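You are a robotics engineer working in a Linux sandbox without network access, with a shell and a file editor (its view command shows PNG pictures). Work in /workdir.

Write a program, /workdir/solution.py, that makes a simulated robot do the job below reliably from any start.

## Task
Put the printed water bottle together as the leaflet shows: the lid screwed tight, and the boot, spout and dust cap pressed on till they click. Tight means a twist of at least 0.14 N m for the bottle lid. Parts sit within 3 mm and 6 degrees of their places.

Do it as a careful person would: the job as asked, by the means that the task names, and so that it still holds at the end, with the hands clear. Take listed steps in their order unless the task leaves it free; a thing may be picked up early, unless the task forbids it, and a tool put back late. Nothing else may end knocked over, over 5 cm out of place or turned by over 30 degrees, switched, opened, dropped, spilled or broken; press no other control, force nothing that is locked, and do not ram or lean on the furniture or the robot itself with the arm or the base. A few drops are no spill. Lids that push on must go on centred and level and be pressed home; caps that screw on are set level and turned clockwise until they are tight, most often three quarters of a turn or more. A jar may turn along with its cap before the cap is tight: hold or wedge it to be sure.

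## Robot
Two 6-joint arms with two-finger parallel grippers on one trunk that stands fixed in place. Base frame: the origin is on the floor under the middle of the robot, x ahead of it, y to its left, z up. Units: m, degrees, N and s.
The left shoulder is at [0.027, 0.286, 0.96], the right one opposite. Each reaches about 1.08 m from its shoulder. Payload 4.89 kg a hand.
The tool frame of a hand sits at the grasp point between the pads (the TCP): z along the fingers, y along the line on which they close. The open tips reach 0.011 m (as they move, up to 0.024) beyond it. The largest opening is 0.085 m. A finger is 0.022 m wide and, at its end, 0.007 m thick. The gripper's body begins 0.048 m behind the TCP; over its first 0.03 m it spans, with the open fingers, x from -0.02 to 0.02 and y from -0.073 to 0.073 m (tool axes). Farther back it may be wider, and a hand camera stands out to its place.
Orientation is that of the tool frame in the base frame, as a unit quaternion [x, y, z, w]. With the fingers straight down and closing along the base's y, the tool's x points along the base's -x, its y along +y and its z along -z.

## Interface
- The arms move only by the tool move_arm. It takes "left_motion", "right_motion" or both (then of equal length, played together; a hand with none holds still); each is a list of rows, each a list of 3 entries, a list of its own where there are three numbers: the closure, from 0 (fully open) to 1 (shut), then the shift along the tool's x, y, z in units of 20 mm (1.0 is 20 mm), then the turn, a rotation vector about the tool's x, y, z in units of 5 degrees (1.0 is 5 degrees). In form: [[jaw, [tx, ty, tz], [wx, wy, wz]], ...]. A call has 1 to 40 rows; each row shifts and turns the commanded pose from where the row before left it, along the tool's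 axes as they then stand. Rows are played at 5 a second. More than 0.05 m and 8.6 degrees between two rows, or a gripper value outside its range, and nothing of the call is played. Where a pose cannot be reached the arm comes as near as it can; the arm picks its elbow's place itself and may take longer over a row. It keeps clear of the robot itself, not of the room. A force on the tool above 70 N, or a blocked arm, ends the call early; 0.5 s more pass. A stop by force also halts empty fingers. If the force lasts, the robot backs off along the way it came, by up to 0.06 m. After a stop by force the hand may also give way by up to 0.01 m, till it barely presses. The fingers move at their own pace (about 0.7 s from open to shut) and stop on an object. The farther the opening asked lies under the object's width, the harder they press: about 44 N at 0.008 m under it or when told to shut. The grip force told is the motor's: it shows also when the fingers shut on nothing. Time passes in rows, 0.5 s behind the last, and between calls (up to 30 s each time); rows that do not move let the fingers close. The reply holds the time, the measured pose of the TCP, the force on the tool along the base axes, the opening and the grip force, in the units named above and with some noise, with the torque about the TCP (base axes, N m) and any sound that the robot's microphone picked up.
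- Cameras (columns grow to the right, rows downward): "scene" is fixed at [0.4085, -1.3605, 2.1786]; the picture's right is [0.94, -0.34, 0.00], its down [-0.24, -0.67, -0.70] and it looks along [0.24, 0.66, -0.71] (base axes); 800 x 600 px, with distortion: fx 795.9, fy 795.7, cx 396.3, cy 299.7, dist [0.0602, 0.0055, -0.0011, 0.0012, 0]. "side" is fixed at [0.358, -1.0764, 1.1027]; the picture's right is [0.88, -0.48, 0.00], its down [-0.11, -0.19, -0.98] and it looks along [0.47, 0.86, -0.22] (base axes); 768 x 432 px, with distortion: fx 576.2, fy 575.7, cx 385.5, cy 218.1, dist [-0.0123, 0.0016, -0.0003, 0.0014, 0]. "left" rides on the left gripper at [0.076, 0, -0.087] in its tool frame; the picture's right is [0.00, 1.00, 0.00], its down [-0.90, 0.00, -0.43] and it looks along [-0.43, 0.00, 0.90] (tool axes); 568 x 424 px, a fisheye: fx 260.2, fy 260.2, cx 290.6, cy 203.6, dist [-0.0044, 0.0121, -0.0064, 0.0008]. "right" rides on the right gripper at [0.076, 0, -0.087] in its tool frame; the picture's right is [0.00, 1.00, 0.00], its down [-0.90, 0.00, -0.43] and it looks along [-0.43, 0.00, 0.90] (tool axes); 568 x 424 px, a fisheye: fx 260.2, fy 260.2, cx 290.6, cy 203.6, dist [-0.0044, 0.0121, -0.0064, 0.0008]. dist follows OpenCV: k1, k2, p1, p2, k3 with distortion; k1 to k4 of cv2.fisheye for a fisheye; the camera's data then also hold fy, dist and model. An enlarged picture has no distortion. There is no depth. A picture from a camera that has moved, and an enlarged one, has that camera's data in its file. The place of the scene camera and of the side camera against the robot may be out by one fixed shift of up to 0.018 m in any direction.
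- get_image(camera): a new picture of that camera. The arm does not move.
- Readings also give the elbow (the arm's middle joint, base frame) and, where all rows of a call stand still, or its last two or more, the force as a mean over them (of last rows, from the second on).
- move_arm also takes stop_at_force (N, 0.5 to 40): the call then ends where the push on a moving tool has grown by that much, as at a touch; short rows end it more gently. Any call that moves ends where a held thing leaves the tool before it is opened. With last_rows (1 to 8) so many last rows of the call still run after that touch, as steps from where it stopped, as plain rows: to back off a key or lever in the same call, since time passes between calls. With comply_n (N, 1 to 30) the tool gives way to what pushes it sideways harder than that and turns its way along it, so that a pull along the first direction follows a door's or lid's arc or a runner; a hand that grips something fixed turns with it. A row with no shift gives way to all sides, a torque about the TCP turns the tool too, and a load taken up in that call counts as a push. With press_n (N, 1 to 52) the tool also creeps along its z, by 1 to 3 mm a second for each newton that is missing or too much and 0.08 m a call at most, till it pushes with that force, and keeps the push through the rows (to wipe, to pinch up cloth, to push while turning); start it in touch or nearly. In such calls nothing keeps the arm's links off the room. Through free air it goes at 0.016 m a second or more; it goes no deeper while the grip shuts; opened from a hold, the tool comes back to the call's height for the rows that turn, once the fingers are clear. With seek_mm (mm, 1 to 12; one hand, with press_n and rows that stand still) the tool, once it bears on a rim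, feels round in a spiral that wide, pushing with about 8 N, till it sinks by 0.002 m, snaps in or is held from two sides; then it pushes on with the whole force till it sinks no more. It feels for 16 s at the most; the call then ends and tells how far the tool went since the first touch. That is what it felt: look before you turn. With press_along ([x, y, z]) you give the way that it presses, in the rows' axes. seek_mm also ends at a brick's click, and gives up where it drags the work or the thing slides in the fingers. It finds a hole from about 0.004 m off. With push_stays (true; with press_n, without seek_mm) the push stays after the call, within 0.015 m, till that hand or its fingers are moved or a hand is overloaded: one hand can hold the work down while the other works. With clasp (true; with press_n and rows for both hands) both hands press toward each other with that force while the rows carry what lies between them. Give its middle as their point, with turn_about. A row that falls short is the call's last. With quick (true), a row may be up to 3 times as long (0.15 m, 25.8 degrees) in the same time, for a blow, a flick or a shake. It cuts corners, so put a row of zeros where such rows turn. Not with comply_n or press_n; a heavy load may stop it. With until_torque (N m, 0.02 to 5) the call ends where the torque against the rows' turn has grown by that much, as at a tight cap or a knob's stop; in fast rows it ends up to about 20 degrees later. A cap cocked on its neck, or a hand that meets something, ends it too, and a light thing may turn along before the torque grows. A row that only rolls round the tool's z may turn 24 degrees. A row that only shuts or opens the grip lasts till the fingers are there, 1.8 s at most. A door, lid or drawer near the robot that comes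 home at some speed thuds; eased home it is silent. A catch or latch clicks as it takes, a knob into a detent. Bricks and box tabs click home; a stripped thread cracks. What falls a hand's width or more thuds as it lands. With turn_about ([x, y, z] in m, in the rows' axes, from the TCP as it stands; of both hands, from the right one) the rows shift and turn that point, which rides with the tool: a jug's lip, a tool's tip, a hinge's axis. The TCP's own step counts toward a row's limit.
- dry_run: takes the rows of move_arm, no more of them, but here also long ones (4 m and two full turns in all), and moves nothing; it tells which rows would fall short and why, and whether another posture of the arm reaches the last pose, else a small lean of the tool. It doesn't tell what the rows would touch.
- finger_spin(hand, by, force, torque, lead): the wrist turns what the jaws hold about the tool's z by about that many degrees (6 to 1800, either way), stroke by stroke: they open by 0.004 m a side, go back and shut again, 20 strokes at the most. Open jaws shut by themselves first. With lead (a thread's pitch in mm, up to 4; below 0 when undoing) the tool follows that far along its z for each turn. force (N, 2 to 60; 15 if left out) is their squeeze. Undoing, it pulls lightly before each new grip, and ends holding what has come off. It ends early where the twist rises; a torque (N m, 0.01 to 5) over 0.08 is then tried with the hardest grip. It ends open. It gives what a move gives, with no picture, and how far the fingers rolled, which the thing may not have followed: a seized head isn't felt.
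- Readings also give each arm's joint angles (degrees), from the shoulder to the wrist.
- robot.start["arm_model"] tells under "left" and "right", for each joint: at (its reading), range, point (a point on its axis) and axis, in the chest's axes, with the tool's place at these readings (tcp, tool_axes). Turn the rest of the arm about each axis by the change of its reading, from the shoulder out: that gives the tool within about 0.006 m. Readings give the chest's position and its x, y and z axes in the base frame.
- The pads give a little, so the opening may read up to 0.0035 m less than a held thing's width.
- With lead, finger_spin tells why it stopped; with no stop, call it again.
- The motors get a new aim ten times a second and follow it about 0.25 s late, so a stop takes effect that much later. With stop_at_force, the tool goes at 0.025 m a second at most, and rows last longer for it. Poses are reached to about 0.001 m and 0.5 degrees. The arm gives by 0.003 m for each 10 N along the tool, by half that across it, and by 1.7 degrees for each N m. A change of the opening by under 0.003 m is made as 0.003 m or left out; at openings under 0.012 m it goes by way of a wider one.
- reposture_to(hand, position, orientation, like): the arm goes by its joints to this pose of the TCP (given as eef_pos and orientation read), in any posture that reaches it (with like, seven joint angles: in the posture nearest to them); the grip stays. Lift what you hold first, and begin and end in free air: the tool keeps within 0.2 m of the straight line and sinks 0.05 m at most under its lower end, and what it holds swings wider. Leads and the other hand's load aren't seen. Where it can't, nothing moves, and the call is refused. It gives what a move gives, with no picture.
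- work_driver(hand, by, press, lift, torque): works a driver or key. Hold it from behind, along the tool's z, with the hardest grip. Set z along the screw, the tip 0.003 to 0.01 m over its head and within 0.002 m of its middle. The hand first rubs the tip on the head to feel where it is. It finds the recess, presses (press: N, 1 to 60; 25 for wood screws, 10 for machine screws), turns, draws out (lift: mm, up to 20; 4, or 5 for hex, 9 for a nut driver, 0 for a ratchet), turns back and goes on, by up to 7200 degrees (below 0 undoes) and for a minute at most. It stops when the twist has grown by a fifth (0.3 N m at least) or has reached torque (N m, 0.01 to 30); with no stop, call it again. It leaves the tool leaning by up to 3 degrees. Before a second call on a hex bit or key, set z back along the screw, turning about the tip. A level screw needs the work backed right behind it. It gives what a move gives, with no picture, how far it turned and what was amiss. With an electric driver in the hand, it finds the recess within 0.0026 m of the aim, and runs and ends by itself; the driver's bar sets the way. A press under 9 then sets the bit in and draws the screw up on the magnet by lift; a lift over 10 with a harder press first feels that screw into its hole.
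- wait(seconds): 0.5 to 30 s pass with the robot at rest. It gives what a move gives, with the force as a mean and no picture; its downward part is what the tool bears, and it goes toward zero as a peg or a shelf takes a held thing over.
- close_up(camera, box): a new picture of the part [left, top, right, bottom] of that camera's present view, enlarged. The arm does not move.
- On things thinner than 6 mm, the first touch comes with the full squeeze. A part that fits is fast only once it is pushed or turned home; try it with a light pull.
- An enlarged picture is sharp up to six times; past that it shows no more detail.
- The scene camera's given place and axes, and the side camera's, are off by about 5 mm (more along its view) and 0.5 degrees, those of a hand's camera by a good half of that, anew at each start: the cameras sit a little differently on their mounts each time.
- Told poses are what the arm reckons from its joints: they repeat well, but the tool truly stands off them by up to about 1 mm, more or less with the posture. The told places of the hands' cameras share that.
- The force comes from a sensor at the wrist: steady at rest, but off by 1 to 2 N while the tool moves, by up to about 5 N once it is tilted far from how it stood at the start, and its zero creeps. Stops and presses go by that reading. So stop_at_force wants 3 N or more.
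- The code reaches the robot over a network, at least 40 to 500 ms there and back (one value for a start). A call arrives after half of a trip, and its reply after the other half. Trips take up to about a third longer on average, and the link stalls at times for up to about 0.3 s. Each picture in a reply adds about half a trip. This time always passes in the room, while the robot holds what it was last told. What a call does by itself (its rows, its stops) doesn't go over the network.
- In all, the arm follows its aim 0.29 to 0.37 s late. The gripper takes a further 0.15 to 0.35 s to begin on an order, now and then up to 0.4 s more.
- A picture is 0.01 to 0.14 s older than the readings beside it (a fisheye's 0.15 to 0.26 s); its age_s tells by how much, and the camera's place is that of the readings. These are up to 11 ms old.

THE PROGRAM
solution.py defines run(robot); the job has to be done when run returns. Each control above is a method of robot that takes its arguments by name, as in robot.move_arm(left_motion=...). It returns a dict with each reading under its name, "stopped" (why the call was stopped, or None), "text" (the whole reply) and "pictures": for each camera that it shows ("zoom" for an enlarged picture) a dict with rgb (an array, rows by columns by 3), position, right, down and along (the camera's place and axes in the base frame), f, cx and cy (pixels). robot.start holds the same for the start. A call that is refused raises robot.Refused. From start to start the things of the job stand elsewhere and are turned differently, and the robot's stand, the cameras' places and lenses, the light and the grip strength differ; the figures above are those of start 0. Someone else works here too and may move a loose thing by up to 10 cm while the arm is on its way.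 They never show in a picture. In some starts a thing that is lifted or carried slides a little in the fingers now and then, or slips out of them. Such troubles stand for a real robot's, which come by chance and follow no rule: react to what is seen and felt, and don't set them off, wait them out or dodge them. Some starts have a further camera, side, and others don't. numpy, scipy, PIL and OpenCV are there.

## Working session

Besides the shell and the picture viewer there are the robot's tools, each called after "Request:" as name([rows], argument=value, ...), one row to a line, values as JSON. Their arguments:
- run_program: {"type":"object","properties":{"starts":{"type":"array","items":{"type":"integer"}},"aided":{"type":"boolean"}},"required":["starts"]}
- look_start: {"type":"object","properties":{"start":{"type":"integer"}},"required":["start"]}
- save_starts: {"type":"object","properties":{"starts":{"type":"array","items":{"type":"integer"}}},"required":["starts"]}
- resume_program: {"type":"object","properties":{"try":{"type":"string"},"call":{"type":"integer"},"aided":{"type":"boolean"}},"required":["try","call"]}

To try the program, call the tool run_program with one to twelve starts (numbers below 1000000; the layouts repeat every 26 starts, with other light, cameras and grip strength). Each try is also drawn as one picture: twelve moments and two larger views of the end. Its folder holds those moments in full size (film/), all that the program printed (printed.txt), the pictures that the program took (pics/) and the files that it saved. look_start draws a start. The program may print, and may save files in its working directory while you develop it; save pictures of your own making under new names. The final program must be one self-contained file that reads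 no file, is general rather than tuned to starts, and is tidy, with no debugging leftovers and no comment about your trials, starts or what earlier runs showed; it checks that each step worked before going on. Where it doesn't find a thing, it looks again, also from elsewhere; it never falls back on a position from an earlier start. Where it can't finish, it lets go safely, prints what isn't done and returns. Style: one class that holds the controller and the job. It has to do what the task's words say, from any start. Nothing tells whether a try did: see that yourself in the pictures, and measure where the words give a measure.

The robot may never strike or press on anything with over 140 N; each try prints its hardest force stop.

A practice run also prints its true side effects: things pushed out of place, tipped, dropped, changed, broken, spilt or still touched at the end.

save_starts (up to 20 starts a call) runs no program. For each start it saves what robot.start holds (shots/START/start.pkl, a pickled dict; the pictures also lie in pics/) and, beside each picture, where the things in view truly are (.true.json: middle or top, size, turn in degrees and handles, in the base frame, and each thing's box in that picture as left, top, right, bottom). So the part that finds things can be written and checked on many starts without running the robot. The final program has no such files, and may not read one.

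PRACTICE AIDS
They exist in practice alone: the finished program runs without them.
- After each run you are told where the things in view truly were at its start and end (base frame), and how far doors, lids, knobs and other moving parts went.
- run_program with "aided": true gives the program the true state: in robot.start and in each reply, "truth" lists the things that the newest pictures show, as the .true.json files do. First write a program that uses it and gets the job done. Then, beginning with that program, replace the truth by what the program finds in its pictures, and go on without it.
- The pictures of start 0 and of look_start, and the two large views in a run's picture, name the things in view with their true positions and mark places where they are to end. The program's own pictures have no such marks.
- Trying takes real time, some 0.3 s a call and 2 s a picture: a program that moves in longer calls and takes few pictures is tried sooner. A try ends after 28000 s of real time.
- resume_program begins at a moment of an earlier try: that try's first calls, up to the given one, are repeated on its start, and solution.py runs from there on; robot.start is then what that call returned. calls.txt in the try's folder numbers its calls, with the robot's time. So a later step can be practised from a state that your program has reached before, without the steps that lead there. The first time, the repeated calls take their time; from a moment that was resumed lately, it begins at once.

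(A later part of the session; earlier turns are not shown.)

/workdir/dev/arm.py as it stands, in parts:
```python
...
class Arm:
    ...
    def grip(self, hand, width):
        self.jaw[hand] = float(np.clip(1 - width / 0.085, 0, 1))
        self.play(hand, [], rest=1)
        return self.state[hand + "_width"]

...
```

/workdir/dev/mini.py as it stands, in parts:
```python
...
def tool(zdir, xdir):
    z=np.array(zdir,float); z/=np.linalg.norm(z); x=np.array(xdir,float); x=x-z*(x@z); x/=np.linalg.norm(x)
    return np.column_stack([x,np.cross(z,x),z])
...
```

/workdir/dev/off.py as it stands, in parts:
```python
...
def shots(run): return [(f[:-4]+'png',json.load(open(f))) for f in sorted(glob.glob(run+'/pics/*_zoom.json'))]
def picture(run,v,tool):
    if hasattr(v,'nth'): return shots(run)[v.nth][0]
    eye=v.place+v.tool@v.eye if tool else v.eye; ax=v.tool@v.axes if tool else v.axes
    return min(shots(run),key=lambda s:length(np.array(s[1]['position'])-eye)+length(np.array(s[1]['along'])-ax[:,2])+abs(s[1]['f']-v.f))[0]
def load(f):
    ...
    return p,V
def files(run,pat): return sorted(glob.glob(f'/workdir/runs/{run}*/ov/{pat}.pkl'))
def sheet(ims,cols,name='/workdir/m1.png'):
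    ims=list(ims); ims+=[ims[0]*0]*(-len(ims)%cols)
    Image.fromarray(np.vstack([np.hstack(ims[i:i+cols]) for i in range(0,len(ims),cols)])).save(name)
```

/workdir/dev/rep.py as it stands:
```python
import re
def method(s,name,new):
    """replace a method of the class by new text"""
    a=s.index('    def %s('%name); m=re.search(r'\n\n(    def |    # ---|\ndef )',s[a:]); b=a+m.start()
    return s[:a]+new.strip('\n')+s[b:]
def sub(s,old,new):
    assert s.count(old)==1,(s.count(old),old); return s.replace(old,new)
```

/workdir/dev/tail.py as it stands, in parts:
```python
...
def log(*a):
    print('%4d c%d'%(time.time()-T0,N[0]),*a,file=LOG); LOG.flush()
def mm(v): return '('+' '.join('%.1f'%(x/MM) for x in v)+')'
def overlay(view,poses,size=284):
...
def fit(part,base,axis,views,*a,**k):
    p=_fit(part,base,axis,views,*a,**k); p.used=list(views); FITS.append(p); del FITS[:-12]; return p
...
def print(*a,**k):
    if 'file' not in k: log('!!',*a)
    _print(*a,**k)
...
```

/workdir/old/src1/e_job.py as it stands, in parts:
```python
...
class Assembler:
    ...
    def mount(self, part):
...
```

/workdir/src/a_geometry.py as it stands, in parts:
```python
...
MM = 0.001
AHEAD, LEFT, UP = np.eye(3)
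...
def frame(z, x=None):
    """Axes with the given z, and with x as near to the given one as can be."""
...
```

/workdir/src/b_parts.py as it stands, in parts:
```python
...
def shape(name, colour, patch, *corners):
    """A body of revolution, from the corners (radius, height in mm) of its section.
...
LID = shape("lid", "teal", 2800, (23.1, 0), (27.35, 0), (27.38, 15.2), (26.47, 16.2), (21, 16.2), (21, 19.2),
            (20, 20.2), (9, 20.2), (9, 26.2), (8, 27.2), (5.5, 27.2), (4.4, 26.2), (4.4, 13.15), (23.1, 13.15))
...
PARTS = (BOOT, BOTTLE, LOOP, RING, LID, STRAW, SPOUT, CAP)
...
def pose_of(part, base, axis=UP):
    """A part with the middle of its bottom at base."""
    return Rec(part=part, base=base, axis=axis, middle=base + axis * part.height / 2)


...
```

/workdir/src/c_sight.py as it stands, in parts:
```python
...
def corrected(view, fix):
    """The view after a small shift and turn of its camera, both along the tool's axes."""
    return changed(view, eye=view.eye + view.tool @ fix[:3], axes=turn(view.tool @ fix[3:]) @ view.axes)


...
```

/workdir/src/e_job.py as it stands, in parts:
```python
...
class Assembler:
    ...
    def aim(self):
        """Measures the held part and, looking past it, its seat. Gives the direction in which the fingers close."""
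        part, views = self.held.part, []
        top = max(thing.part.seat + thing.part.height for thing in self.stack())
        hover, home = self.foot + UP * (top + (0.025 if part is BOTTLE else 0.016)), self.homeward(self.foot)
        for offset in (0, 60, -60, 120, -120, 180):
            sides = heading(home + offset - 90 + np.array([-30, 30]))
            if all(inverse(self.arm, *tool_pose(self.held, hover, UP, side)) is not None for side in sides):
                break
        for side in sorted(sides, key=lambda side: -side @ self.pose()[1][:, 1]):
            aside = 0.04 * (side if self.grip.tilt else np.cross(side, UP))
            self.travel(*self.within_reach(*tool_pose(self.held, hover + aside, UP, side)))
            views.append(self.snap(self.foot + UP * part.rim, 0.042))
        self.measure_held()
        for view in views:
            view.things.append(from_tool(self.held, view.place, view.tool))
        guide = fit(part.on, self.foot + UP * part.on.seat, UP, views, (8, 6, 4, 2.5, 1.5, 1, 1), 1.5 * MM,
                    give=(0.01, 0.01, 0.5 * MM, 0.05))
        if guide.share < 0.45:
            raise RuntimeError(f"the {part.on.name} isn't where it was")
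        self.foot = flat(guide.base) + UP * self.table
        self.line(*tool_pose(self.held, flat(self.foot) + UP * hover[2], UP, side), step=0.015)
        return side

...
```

View /workdir/runs/051_start16/film.png

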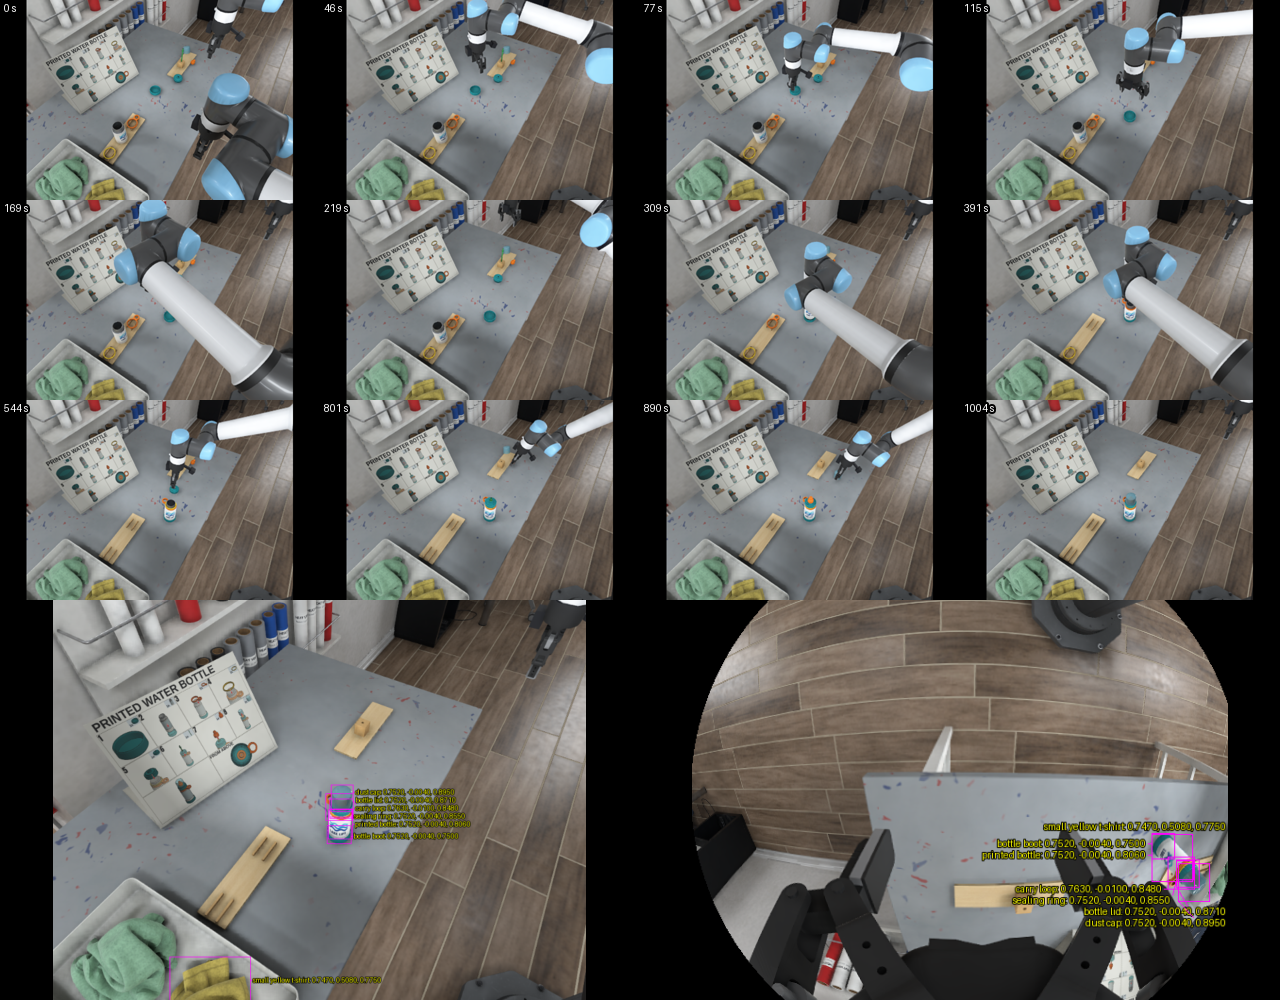

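Request:
run_program(starts=[19,20,21,22,23,24,25])

```text
start 19: the program ran to its end; ended at 1144 s after 489 calls; force stops 0; side effects: none; picture: runs/052_start19/film.png
truly, at the start (base frame, m): bottle boot middle [0.868, -0.126, 0.75], turned -35.0 degrees; carry loop middle [0.843, 0.117, 0.76], turned -98.0 degrees; sealing ring middle [0.868, 0.306, 0.758], turned -98.0 degrees; drinking straw middle [0.877, -0.384, 0.815], turned -91.0 degrees; printed bottle middle [0.835, 0.226, 0.776], turned 119.0 degrees; bottle lid middle [0.86, -0.29, 0.761], turned -100.0 degrees; drinking spout middle [0.804, -0.368, 0.752], turned 31.0 degrees; dust cap middle [0.912, -0.471, 0.769], turned -62.0 degrees; small yellow t-shirt middle [0.747, 0.508, 0.775], its own corners (two of the hem, then the upper outer ends) [[0.669, 0.501, 0.745], [0.741, 0.511, 0.745], [0.798, 0.407, 0.745], [0.693, 0.583, 0.745]], the middle of its top edge [0.832, 0.483, 0.749], 21% lying open; lid parts board middle [0.876, -0.408, 0.764], turned -91.0 degrees; bottle parts board middle [0.855, 0.205, 0.748], turned -98.0 degrees; shirt tote middle [0.852, 0.495, 0.77], turned -90.0 degrees; small green t-shirt middle [0.956, 0.502, 0.776], its own corners (two of the hem, then the upper outer ends) [[0.938, 0.494, 0.765], [0.959, 0.488, 0.745], [0.975, 0.562, 0.745], [0.98, 0.398, 0.752]], the middle of its top edge [1.018, 0.498, 0.745], 20% lying open
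truly, at the end (base frame, m): bottle boot middle [0.758, -0.009, 0.75], turned -32.0 degrees; carry loop middle [0.767, -0.017, 0.848], turned -39.0 degrees; sealing ring middle [0.758, -0.009, 0.854], turned -169.0 degrees; drinking straw middle [0.757, -0.009, 0.833], turned -30.0 degrees; printed bottle middle [0.758, -0.009, 0.806], turned 150.0 degrees; bottle lid middle [0.758, -0.009, 0.87], turned -55.0 degrees; drinking spout middle [0.758, -0.009, 0.893], turned 75.0 degrees; dust cap middle [0.758, -0.009, 0.895], turned 14.0 degrees; small yellow t-shirt middle [0.747, 0.508, 0.775], its own corners (two of the hem, then the upper outer ends) [[0.669, 0.501, 0.745], [0.741, 0.511, 0.745], [0.798, 0.407, 0.745], [0.693, 0.583, 0.745]], the middle of its top edge [0.832, 0.483, 0.749], 21% lying open
the boot slipped out of the fingers; trying again
the bottle slipped out of the fingers; trying again
the sealing ring slipped out of the fingers; trying again
the fingers met something at the sealing ring; trying again
the fingers met something at the sealing ring; trying again
the spout has been moved; trying again
The bottle is put together.

start 20: the program ran to its end; ended at 887 s after 393 calls; force stops 0; side effects: none; picture: runs/052_start20/film.png
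truly, at the start (base frame, m): bottle boot middle [0.861, -0.073, 0.75], turned 22.0 degrees; carry loop middle [0.876, 0.117, 0.76], turned -92.0 degrees; sealing ring middle [0.884, 0.307, 0.758], turned -92.0 degrees; drinking straw middle [0.868, -0.382, 0.815], turned -90.0 degrees; printed bottle middle [0.825, 0.228, 0.773], turned 157.0 degrees; bottle lid middle [0.917, -0.511, 0.76], turned -35.0 degrees; drinking spout middle [0.797, -0.342, 0.752], turned 68.0 degrees; dust cap middle [0.821, -0.53, 0.766], turned -61.0 degrees; small yellow t-shirt middle [0.747, 0.508, 0.775], its own corners (two of the hem, then the upper outer ends) [[0.669, 0.501, 0.745], [0.741, 0.511, 0.745], [0.798, 0.407, 0.745], [0.693, 0.583, 0.745]], the middle of its top edge [0.832, 0.483, 0.749], 21% lying open; bottle parts board middle [0.88, 0.205, 0.748], turned -92.0 degrees; shirt tote middle [0.852, 0.495, 0.77], turned -90.0 degrees; small green t-shirt middle [0.956, 0.502, 0.776], its own corners (two of the hem, then the upper outer ends) [[0.938, 0.494, 0.765], [0.959, 0.488, 0.745], [0.975, 0.562, 0.745], [0.98, 0.398, 0.752]], the middle of its top edge [1.018, 0.498, 0.745], 20% lying open; lid parts board middle [0.868, -0.406, 0.764], turned -90.0 degrees
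truly, at the end (base frame, m): bottle boot middle [0.746, -0.002, 0.75], turned 24.0 degrees; carry loop middle [0.756, -0.009, 0.848], turned -39.0 degrees; sealing ring middle [0.746, -0.001, 0.854], turned -167.0 degrees; drinking straw middle [0.747, -0.002, 0.833], turned -23.0 degrees; printed bottle middle [0.746, -0.002, 0.806], turned 102.0 degrees; bottle lid middle [0.746, -0.002, 0.87], turned -152.0 degrees; drinking spout middle [0.746, -0.002, 0.893], turned 35.0 degrees; dust cap middle [0.746, -0.002, 0.895], turned -23.0 degrees; small yellow t-shirt middle [0.747, 0.508, 0.775], its own corners (two of the hem, then the upper outer ends) [[0.669, 0.501, 0.745], [0.741, 0.511, 0.745], [0.798, 0.407, 0.745], [0.693, 0.583, 0.745]], the middle of its top edge [0.832, 0.483, 0.749], 21% lying open
The bottle is put together.

start 21: the program ran to its end; ended at 1046 s after 378 calls; force stops 0; side effects: none; picture: runs/052_start21/film.png
truly, at the start (base frame, m): bottle boot middle [0.886, -0.096, 0.75], turned 31.0 degrees; carry loop middle [0.833, 0.118, 0.76], turned -103.0 degrees; sealing ring middle [0.877, 0.303, 0.758], turned -103.0 degrees; drinking straw middle [0.886, -0.377, 0.815], turned -91.0 degrees; printed bottle middle [0.856, 0.218, 0.81], turned -103.0 degrees; bottle lid middle [0.924, -0.263, 0.758], turned -165.0 degrees; drinking spout middle [0.811, -0.393, 0.752], turned -78.0 degrees; dust cap middle [0.92, -0.508, 0.769], turned 118.0 degrees; small yellow t-shirt middle [0.746, 0.508, 0.775], its own corners (two of the hem, then the upper outer ends) [[0.669, 0.501, 0.745], [0.741, 0.511, 0.745], [0.797, 0.407, 0.745], [0.692, 0.583, 0.745]], the middle of its top edge [0.831, 0.484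, 0.749], 21% lying open; bottle parts board middle [0.853, 0.204, 0.748], turned -103.0 degrees; shirt tote middle [0.852, 0.495, 0.77], turned -90.0 degrees; small green t-shirt middle [0.956, 0.503, 0.776], its own corners (two of the hem, then the upper outer ends) [[0.938, 0.494, 0.765], [0.959, 0.488, 0.745], [0.975, 0.563, 0.745], [0.98, 0.398, 0.752]], the middle of its top edge [1.018, 0.499, 0.745], 20% lying open
truly, at the end (base frame, m): bottle boot middle [0.749, -0.007, 0.75], turned 52.0 degrees; carry loop middle [0.74, 0.001, 0.848], turned 142.0 degrees; sealing ring middle [0.75, -0.007, 0.854], turned -159.0 degrees; drinking straw middle [0.75, -0.007, 0.833], turned -29.0 degrees; printed bottle middle [0.749, -0.007, 0.806], turned -159.0 degrees; bottle lid middle [0.749, -0.007, 0.87], turned -170.0 degrees; drinking spout middle [0.749, -0.007, 0.893], turned 172.0 degrees; dust cap middle [0.749, -0.007, 0.895], turned -164.0 degrees; small yellow t-shirt middle [0.746, 0.508, 0.775], its own corners (two of the hem, then the upper outer ends) [[0.669, 0.501, 0.745], [0.741, 0.511, 0.745], [0.797, 0.407, 0.745], [0.692, 0.583, 0.745]], the middle of its top edge [0.831, 0.484, 0.749], 21% lying open
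The bottle is put together.

start 22: the program ran to its end; ended at 841 s after 360 calls; force stops 0; side effects: none; picture: runs/052_start22/film.png
truly, at the start (base frame, m): bottle boot middle [0.872, -0.091, 0.75], turned 5.0 degrees; carry loop middle [0.871, 0.104, 0.76], turned -85.0 degrees; sealing ring middle [0.854, 0.294, 0.758], turned -85.0 degrees; drinking straw middle [0.883, -0.377, 0.815], turned -90.0 degrees; printed bottle middle [0.862, 0.206, 0.81], turned -85.0 degrees; bottle lid middle [0.914, -0.321, 0.761], turned -77.0 degrees; drinking spout middle [0.849, -0.429, 0.763], turned -83.0 degrees; dust cap middle [0.851, -0.534, 0.767], turned -171.0 degrees; lid parts board middle [0.883, -0.401, 0.764], turned -90.0 degrees; small yellow t-shirt middle [0.747, 0.508, 0.775], its own corners (two of the hem, then the upper outer ends) [[0.669, 0.501, 0.745], [0.741, 0.511, 0.745], [0.798, 0.407, 0.745], [0.693, 0.583, 0.745]], the middle of its top edge [0.832, 0.483, 0.749], 21% lying open; bottle parts board middle [0.863, 0.192, 0.748], turned -85.0 degrees
truly, at the end (base frame, m): bottle boot middle [0.742, -0.002, 0.75], turned 28.0 degrees; carry loop middle [0.754, -0.006, 0.848], turned -18.0 degrees; sealing ring middle [0.742, -0.002, 0.855], turned -137.0 degrees; drinking straw middle [0.743, -0.002, 0.834], turned -32.0 degrees; printed bottle middle [0.742, -0.002, 0.806], turned -137.0 degrees; bottle lid middle [0.742, -0.002, 0.871], turned 62.0 degrees; drinking spout middle [0.742, -0.002, 0.893], turned -127.0 degrees; dust cap middle [0.742, -0.002, 0.895], turned 138.0 degrees; small yellow t-shirt middle [0.747, 0.508, 0.775], its own corners (two of the hem, then the upper outer ends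) [[0.669, 0.501, 0.745], [0.741, 0.511, 0.745], [0.798, 0.407, 0.745], [0.693, 0.583, 0.745]], the middle of its top edge [0.832, 0.483, 0.749], 21% lying open
The bottle is put together.

start 23: the program ran to its end; ended at 939 s after 402 calls; force stops 0; side effects: none; picture: runs/052_start23/film.png
truly, at the start (base frame, m): bottle boot middle [0.889, -0.129, 0.75], turned -16.0 degrees; carry loop middle [0.877, 0.064, 0.76], turned -85.0 degrees; sealing ring middle [0.861, 0.253, 0.758], turned -85.0 degrees; drinking straw middle [0.883, -0.444, 0.815], turned -92.0 degrees; printed bottle middle [0.83, 0.15, 0.776], turned -75.0 degrees; bottle lid middle [0.868, -0.385, 0.761], turned -174.0 degrees; drinking spout middle [0.919, -0.493, 0.763], turned -81.0 degrees; dust cap middle [0.898, -0.59, 0.769], turned 85.0 degrees; small yellow t-shirt middle [0.747, 0.458, 0.775], its own corners (two of the hem, then the upper outer ends) [[0.669, 0.451, 0.745], [0.741, 0.461, 0.745], [0.797, 0.357, 0.745], [0.693, 0.533, 0.745]], the middle of its top edge [0.832, 0.433, 0.749], 21% lying open; bottle parts board middle [0.87, 0.151, 0.748], turned -85.0 degrees; shirt tote middle [0.852, 0.445, 0.77], turned -90.0 degrees
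truly, at the end (base frame, m): bottle boot middle [0.749, -0.003, 0.75], turned -8.0 degrees; carry loop middle [0.761, -0.012, 0.848], turned -38.0 degrees; sealing ring middle [0.749, -0.004, 0.854], turned -160.0 degrees; drinking straw middle [0.749, -0.004, 0.833], turned -15.0 degrees; printed bottle middle [0.75, -0.003, 0.806], turned -159.0 degrees; bottle lid middle [0.75, -0.003, 0.87], turned -67.0 degrees; drinking spout middle [0.75, -0.003, 0.893], turned 19.0 degrees; dust cap middle [0.75, -0.003, 0.895], turned 166.0 degrees; small yellow t-shirt middle [0.747, 0.458, 0.775], its own corners (two of the hem, then the upper outer ends) [[0.669, 0.451, 0.745], [0.741, 0.461, 0.745], [0.797, 0.357, 0.745], [0.693, 0.533, 0.745]], the middle of its top edge [0.832, 0.433, 0.749], 21% lying open
the spout slipped out of the fingers; trying again
The bottle is put together.

start 24: the program ran to its end; ended at 1181 s after 427 calls; force stops 0; side effects: none; picture: runs/052_start24/film.png
truly, at the start (base frame, m): bottle boot middle [0.872, -0.036, 0.75], turned 8.0 degrees; carry loop middle [0.878, 0.216, 0.76], turned -89.0 degrees; sealing ring middle [0.876, 0.406, 0.758], turned -89.0 degrees; drinking straw middle [0.87, -0.279, 0.815], turned -87.0 degrees; printed bottle middle [0.877, 0.318, 0.81], turned -89.0 degrees; bottle lid middle [0.916, -0.179, 0.759], turned 39.0 degrees; drinking spout middle [0.938, -0.257, 0.753], turned -107.0 degrees; dust cap middle [0.861, -0.436, 0.769], turned 105.0 degrees; small yellow t-shirt middle [0.747, 0.608, 0.775], its own corners (two of the hem, then the upper outer ends) [[0.669, 0.601, 0.745], [0.741, 0.611, 0.745], [0.798, 0.507, 0.745], [0.693, 0.683, 0.745]],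 the middle of its top edge [0.832, 0.583, 0.749], 21% lying open; bottle parts board middle [0.877, 0.304, 0.748], turned -89.0 degrees; shirt tote middle [0.852, 0.595, 0.77], turned -90.0 degrees
truly, at the end (base frame, m): bottle boot middle [0.752, -0.005, 0.75], turned 17.0 degrees; carry loop middle [0.764, -0.011, 0.848], turned -25.0 degrees; sealing ring middle [0.752, -0.005, 0.855], turned -38.0 degrees; drinking straw middle [0.752, -0.005, 0.834], turned -25.0 degrees; printed bottle middle [0.752, -0.005, 0.806], turned -159.0 degrees; bottle lid middle [0.752, -0.005, 0.871], turned 72.0 degrees; drinking spout middle [0.752, -0.005, 0.893], turned 60.0 degrees; dust cap middle [0.752, -0.005, 0.895], turned -179.0 degrees; small yellow t-shirt middle [0.747, 0.608, 0.775], its own corners (two of the hem, then the upper outer ends) [[0.669, 0.601, 0.745], [0.741, 0.611, 0.745], [0.798, 0.507, 0.745], [0.693, 0.683, 0.745]], the middle of its top edge [0.832, 0.583, 0.749], 21% lying open
the sealing ring slipped out of the fingers; trying again
the spout slipped out of the fingers; trying again
The bottle is put together.

start 25: the program ran to its end; ended at 1470 s after 592 calls; force stops 0; side effects: none; picture: runs/052_start25/film.png
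truly, at the start (base frame, m): bottle boot middle [0.907, -0.083, 0.75], turned 5.0 degrees; carry loop middle [0.849, 0.127, 0.76], turned -91.0 degrees; sealing ring middle [0.853, 0.317, 0.758], turned -91.0 degrees; drinking straw middle [0.858, -0.381, 0.815], turned -90.0 degrees; printed bottle middle [0.907, 0.25, 0.774], turned 67.0 degrees; bottle lid middle [0.827, -0.3, 0.761], turned 91.0 degrees; drinking spout middle [0.895, -0.414, 0.763], turned 2.0 degrees; dust cap middle [0.858, -0.511, 0.769], turned -90.0 degrees; small yellow t-shirt middle [0.746, 0.508, 0.775], its own corners (two of the hem, then the upper outer ends) [[0.669, 0.501, 0.745], [0.741, 0.511, 0.745], [0.797, 0.407, 0.745], [0.692, 0.583, 0.745]], the middle of its top edge [0.831, 0.484, 0.749], 21% lying open; lid parts board middle [0.858, -0.405, 0.764], turned -90.0 degrees; bottle parts board middle [0.851, 0.215, 0.748], turned -91.0 degrees; shirt tote middle [0.852, 0.495, 0.77], turned -90.0 degrees
truly, at the end (base frame, m): bottle boot middle [0.71, 0.117, 0.75], turned 9.0 degrees; carry loop middle [0.722, 0.112, 0.848], turned -29.0 degrees; sealing ring middle [0.711, 0.118, 0.854], turned -163.0 degrees; drinking straw middle [0.711, 0.117, 0.833], turned 144.0 degrees; printed bottle middle [0.711, 0.117, 0.806], turned 124.0 degrees; bottle lid middle [0.711, 0.117, 0.87], turned 136.0 degrees; drinking spout middle [0.711, 0.117, 0.893], turned -142.0 degrees; dust cap middle [0.711, 0.117, 0.895], turned -9.0 degrees; small yellow t-shirt middle [0.746, 0.508, 0.775], its own corners (two of the hem, then the upper outer ends) [[0.669, 0.501, 0.745], [0.741, 0.511, 0.745], [0.797, 0.407, 0.745], [0.692, 0.583, 0.745]], the middle of its top edge [0.831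, 0.484, 0.749], 21% lying open
the bottle slipped out of the fingers; trying again
the straw slipped out of the fingers; trying again
there was no room for the fingers at the straw; trying again
the lid isn't where it was; trying again
the lid isn't where it was; trying again
the lid isn't where it was; trying again
the spout slipped out of the fingers; trying again
the dust cap slipped out of the fingers; trying again
The bottle is put together.
```

View /workdir/runs/052_start25/film.png

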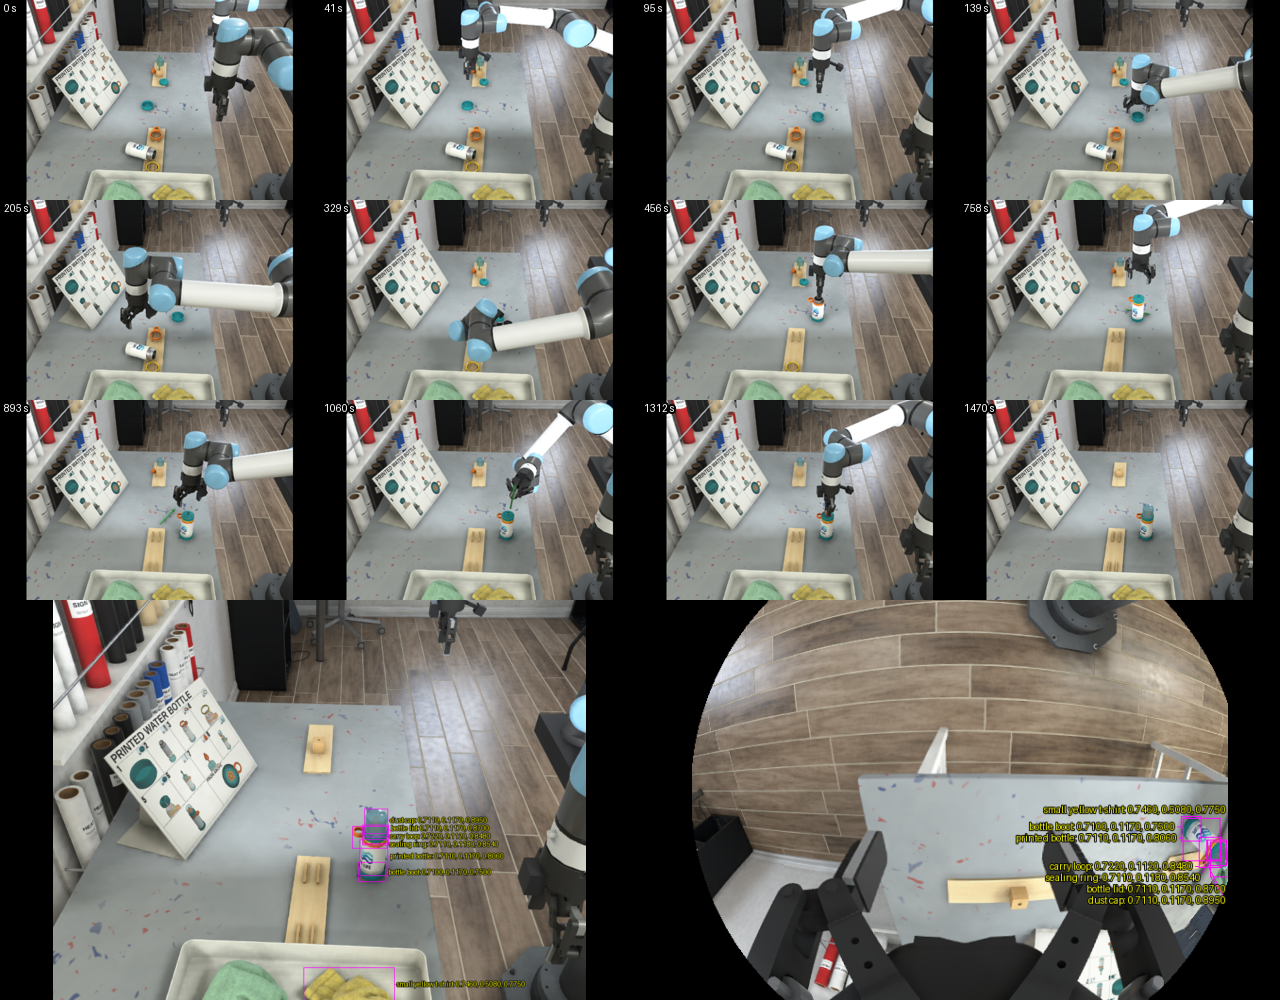

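```bash
cd /workdir && python3 -c "
from PIL import Image, ImageDraw
import glob
runs=sorted(glob.glob('runs/05[12]_start*'))
o=Image.new('RGB',(5*260,3*260))
for i,r in enumerate(runs):
    m=Image.open(sorted(glob.glob(r+'/pics/*_zoom.png'))[-1]).convert('RGB'); m.thumbnail((260,260)); ImageDraw.Draw(m).text((4,4),r[9:],fill='yellow'); o.paste(m,(i%5*260,i//5*260))
o.save('m1.png')"; grep -c finger_spin runs/05[12]_start*/calls.txt | tr '\n' ' '; cmp solution.py old/final1.py && echo same
```

```text
runs/051_start13/calls.txt:1 runs/051_start14/calls.txt:1 runs/051_start15/calls.txt:1 runs/051_start16/calls.txt:1 runs/051_start17/calls.txt:1 runs/051_start18/calls.txt:1 runs/052_start19/calls.txt:1 runs/052_start20/calls.txt:1 runs/052_start21/calls.txt:1 runs/052_start22/calls.txt:1 runs/052_start23/calls.txt:1 runs/052_start24/calls.txt:1 runs/052_start25/calls.txt:1 same
```

View /workdir/m1.png

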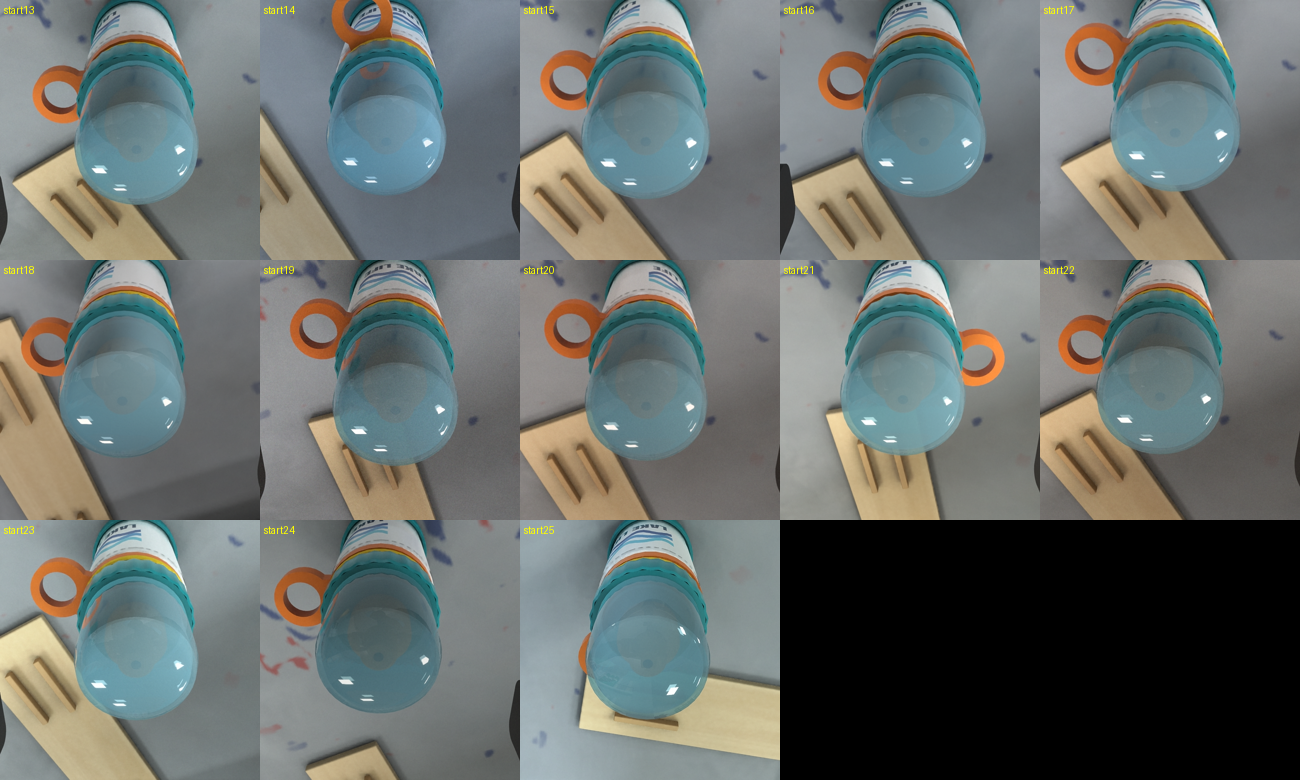

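```bash
cd /workdir; cat > dev/t2.py <<'E'
import sys; sys.path.insert(0,'dev')
from off import *
import re
for r in ('043','045','046','047','049'):
    for f in sorted(glob.glob(f'runs/{r}*/log.txt')):
        print(f[5:16],' '.join(m for m in re.findall(r'aim share (\S+)',open(f).read())))
ims=[]
for r in ('047_start3','047_start11','049_start3'):
    f=files(r,'*_aim_lid')[0]; p,V=load(f); ims+=[overlay(v,[p],380) for v in V]
fs=sorted(glob.glob('runs/052_start25/pics/*_zoom.png')); print(len(fs),fs[0],fs[-1])
sheet(ims,3)
E
python3 dev/t2.py; grep -n close_up runs/052_start25/calls.txt | awk '$2>880 && $2<1180' | cut -d: -f2 | tr '\n' ';'
```

```text
043_start0/ 0.97 0.97
043_start29 0.95 0.98 0.97 0.91 0.86 0.91 0.87
043_start35 0.88 0.98 0.97 0.89 0.86 0.84 0.96
043_start9/ 0.98 0.98 0.98 0.94 0.77 0.85 0.87
045_start2/ 0.98 0.98 0.98 0.92 0.90 0.88 0.86
045_start3/ 0.98 0.98 0.98 0.93 0.89 0.88 0.89
045_start5/ 0.98 0.98 0.98 0.85 0.88 0.88 0.85
045_start52 0.98 0.98 0.98 0.93 0.88 0.90 0.92
045_start61 0.98 0.98 0.97 0.88 0.91 0.88 0.91
045_start7/ 0.98 0.98 0.88 0.93 0.90 0.92 0.97
046_start3/ 0.98 0.95 0.98 0.92 0.58 0.87 0.91
046_start5/ 0.93 0.98 0.98 0.84 0.71 0.74 0.59 0.55 0.59 0.92 0.89
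046_start7/ 0.98 0.98 0.98 0.93 0.69 0.67 0.67 0.54 0.92 0.94
047_start10 
047_start11 0.97 0.97 0.98 0.92 0.70 0.92 0.94
047_start3/ 0.98 0.98 0.98 0.89 0.55 0.49 0.56 0.67 0.88 0.85
047_start7/ 
049_start10 
049_start3/ 0.98 0.98 0.97 0.93 0.72 0.85 0.87
177 runs/052_start25/pics/004_zoom.png runs/052_start25/pics/651_zoom.png
374 893.5 s close_up;376 896.7 s close_up;379 906.6 s close_up;381 910.1 s close_up;383 914.5 s close_up;385 917.9 s close_up;388 931.8 s close_up;392 939.2 s close_up;396 958.0 s close_up;399 966.6 s close_up;400 966.8 s close_up;401 967.1 s close_up;411 1005.1 s close_up;413 1008.5 s close_up;416 1018.1 s close_up;418 1021.5 s close_up;421 1033.6 s close_up;425 1040.5 s close_up;430 1063.1 s close_up;433 1071.6 s close_up;434 1071.8 s close_up;435 1072.1 s close_up;443 1102.1 s close_up;445 1105.5 s close_up;448 1117.3 s close_up;450 1120.7 s close_up;453 1132.7 s close_up;457 1140.1 s close_up;461 1156.3 s close_up;464 1164.4 s close_up;465 1164.6 s close_up;
```

View /workdir/m1.png

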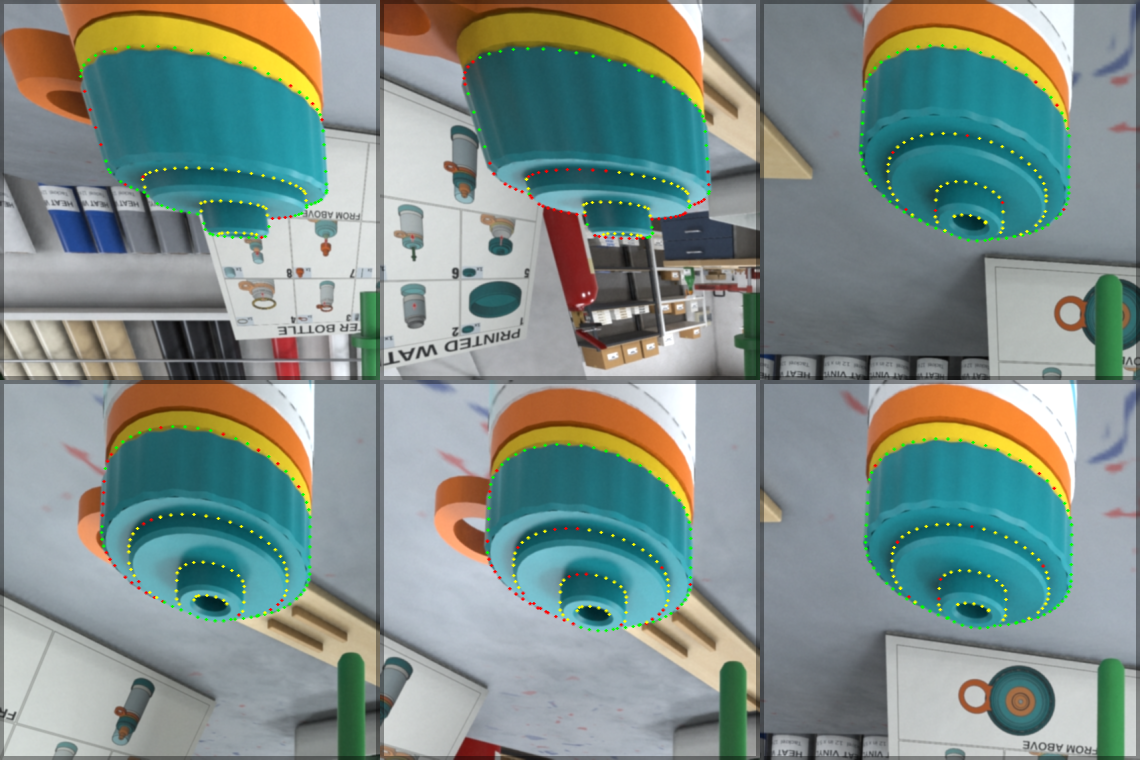

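```bash
cd /workdir && ls runs/052_start25/pics/*_zoom.png | sed 's/.*\///;s/_zoom.png//' | tr '\n' ' ' | cut -c330-620; echo; python3 - <<'E'
import glob
from PIL import Image, ImageDraw
r='/workdir/runs/052_start25'
calls=[l.split() for l in open(r+'/calls.txt')]
cl=[int(c[0]) for c in calls if c[-1]=='close_up']; fs=sorted(glob.glob(r+'/pics/*_zoom.png')); print(len(cl),len(fs))
print([c for c in cl if 465<c<530])
o=Image.new('RGB',(4*300,2*300))
want=[396,399,430,433,461,464]+[c for c in cl if 485<c<510][2:4]
for i,c in enumerate(want):
    m=Image.open(fs[cl.index(c)]).convert('RGB'); m.thumbnail((300,300)); ImageDraw.Draw(m).text((4,4),str(c),fill='yellow'); o.paste(m,(i%4*300,i//4*300))
o.save('/workdir/m1.png')
E
```

```text
06 310 313 316 317 328 330 339 350 352 355 357 361 365 368 370 372 374 376 379 389 391 395 397 400 404 410 413 414 415 425 427 430 432 434 436 439 443 448 451 452 453 464 466 469 471 474 478 484 487 488 489 497 499 503 505 508 512 516 519 520 533 535 538 540 543 547 551 553 557 559 561 563 

177 177
[477, 479, 482, 484, 487, 491, 495, 497, 500, 502, 504, 506, 509, 513, 516, 519, 520]
```

View /workdir/m1.png

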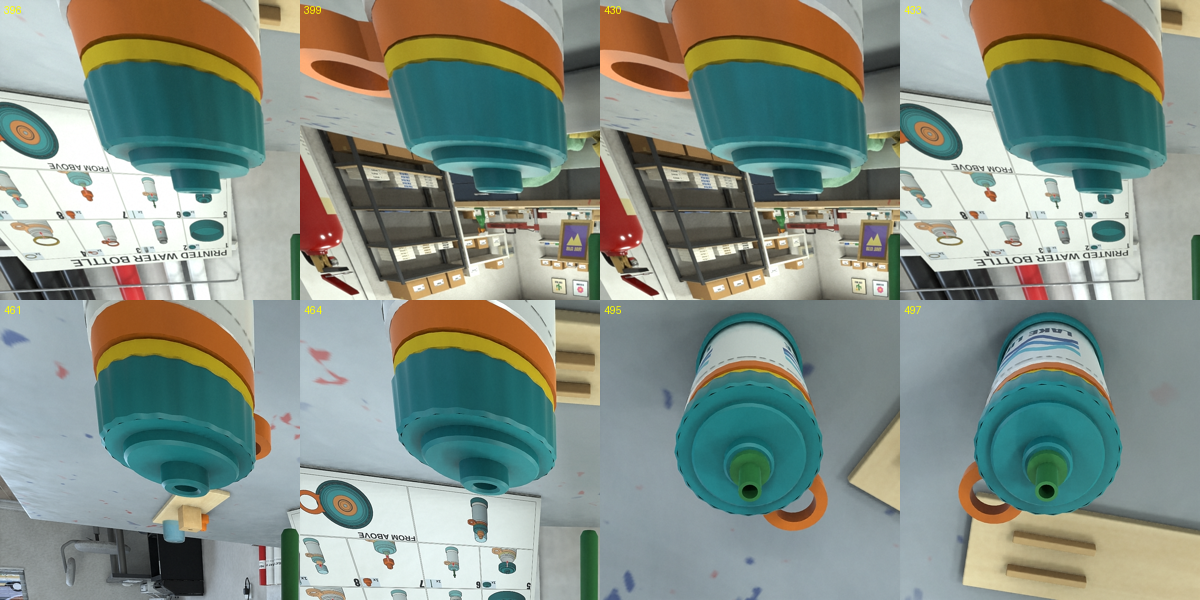

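```bash
cd /workdir && cat > dev/raw.py <<'E'
from off import *
def raw(run,call,white=None):
    r=glob.glob(f'/workdir/runs/{run}*')[0]
    cl=[int(l.split()[0]) for l in open(r+'/calls.txt') if l.split()[-1]=='close_up']; f,j=shots(r)[cl.index(call)]
    im=cv2.GaussianBlur(np.array(Image.open(f).convert('RGB')).astype(np.float32),(0,0),.9)
    if white is None: white=np.median(np.array(Image.open(shots(r)[0][0]).convert('RGB')).reshape(-1,3),0)
    ax=frame(j['along'],np.array(j['right'])); mount=frame([-.43,0,.9],LEFT); tool=ax@mount.T; eye=np.array(j['position'])
    return Rec(hand='x',eye=eye,axes=ax,tool=tool,place=eye-tool@[.076,0,-.087],f=j['f'],centre=np.array([j['cx'],j['cy']]),image=im,maps={},logs=np.log(im/white+.04),things=[],open=np.pad(np.ones(np.subtract(im.shape[:2],12),bool),6))
def closeups(run):
    r=glob.glob(f'/workdir/runs/{run}*')[0]
    return [int(l.split()[0]) for l in open(r+'/calls.txt') if l.split()[-1]=='close_up']
E
cat > dev/t2.py <<'E'
import sys; sys.path.insert(0,'dev')
from raw import *
foot=np.array([.711,.117,.74]); ims=[]
print([c for c in closeups('052_start25') if 330<c<400])
for cs in ((396,399),(430,433),(461,464)):
    V=[raw('052_start25',c) for c in cs]
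    for v in V: v.things=[pose_of(p,foot+UP*p.seat) for p in PARTS[:5]]
    g=fit(LID,foot+UP*LID.seat,UP,V,(8,6,4,2.5,1.5,1,1),1.5*MM,(.01,.01,.5*MM,.05),True)
    print(cs,'%.2f'%g.share,mm(g.base-foot),mm(V[0].eye-foot)); ims+=[overlay(corrected(v,g.fix),[g],380) for v in V]
sheet(ims,3)
E
python3 dev/t2.py
```

```text
[331, 341, 343, 346, 348, 351, 355, 360, 363, 364, 365, 374, 376, 379, 381, 383, 385, 388, 392, 396, 399]
(396, 399) 0.47 (-2.5 0.2 117.0) (-114.3 22.0 153.5)
(430, 433) 0.48 (-2.4 0.5 117.0) (-75.8 -86.3 153.7)
(461, 464) 0.84 (-1.4 1.0 116.9) (-40.6 127.0 185.2)
```

View /workdir/m1.png

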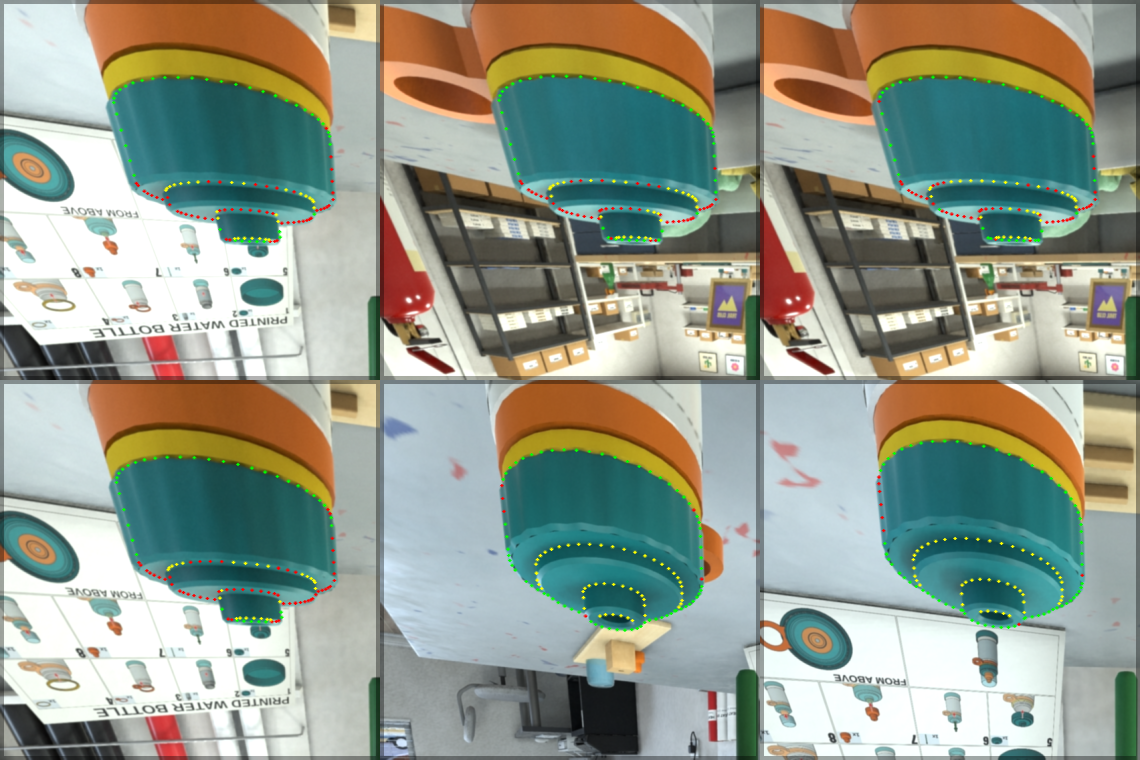

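```bash
cd /workdir && cat > /tmp/ed.py <<'E'
import sys; sys.path.insert(0,'dev')
from rep import *
f='src/e_job.py'; s=open(f).read()
s=sub(s,"        if guide.share < 0.45:\n","        if guide.share < (0.3 if self.grip.tilt else 0.45):     # a level hand sees the seat only edge-on\n")
open(f,'w').write(s)
E
python3 /tmp/ed.py; cat > dev/strip.py <<'E'
import sys,glob
from PIL import Image, ImageDraw
r=glob.glob('/workdir/runs/'+sys.argv[1]+'*')[0]; a,b=int(sys.argv[2]),int(sys.argv[3]); S=int(sys.argv[4]) if len(sys.argv)>4 else 170
cl=[int(l.split()[0]) for l in open(r+'/calls.txt') if l.split()[-1]=='close_up']; fs=sorted(glob.glob(r+'/pics/*_zoom.png'))
W=[(c,f) for c,f in zip(cl,fs) if a<=c<=b]; n=1360//S
o=Image.new('RGB',(n*S,-(-len(W)//n)*S))
for i,(c,f) in enumerate(W):
    m=Image.open(f).convert('RGB'); m.thumbnail((S,S)); ImageDraw.Draw(m).text((4,4),str(c),fill='red'); o.paste(m,(i%n*S,i//n*S))
o.save('/workdir/m1.png')
E
python3 dev/strip.py 051_start18 170 245
```

```text
(no output)
```

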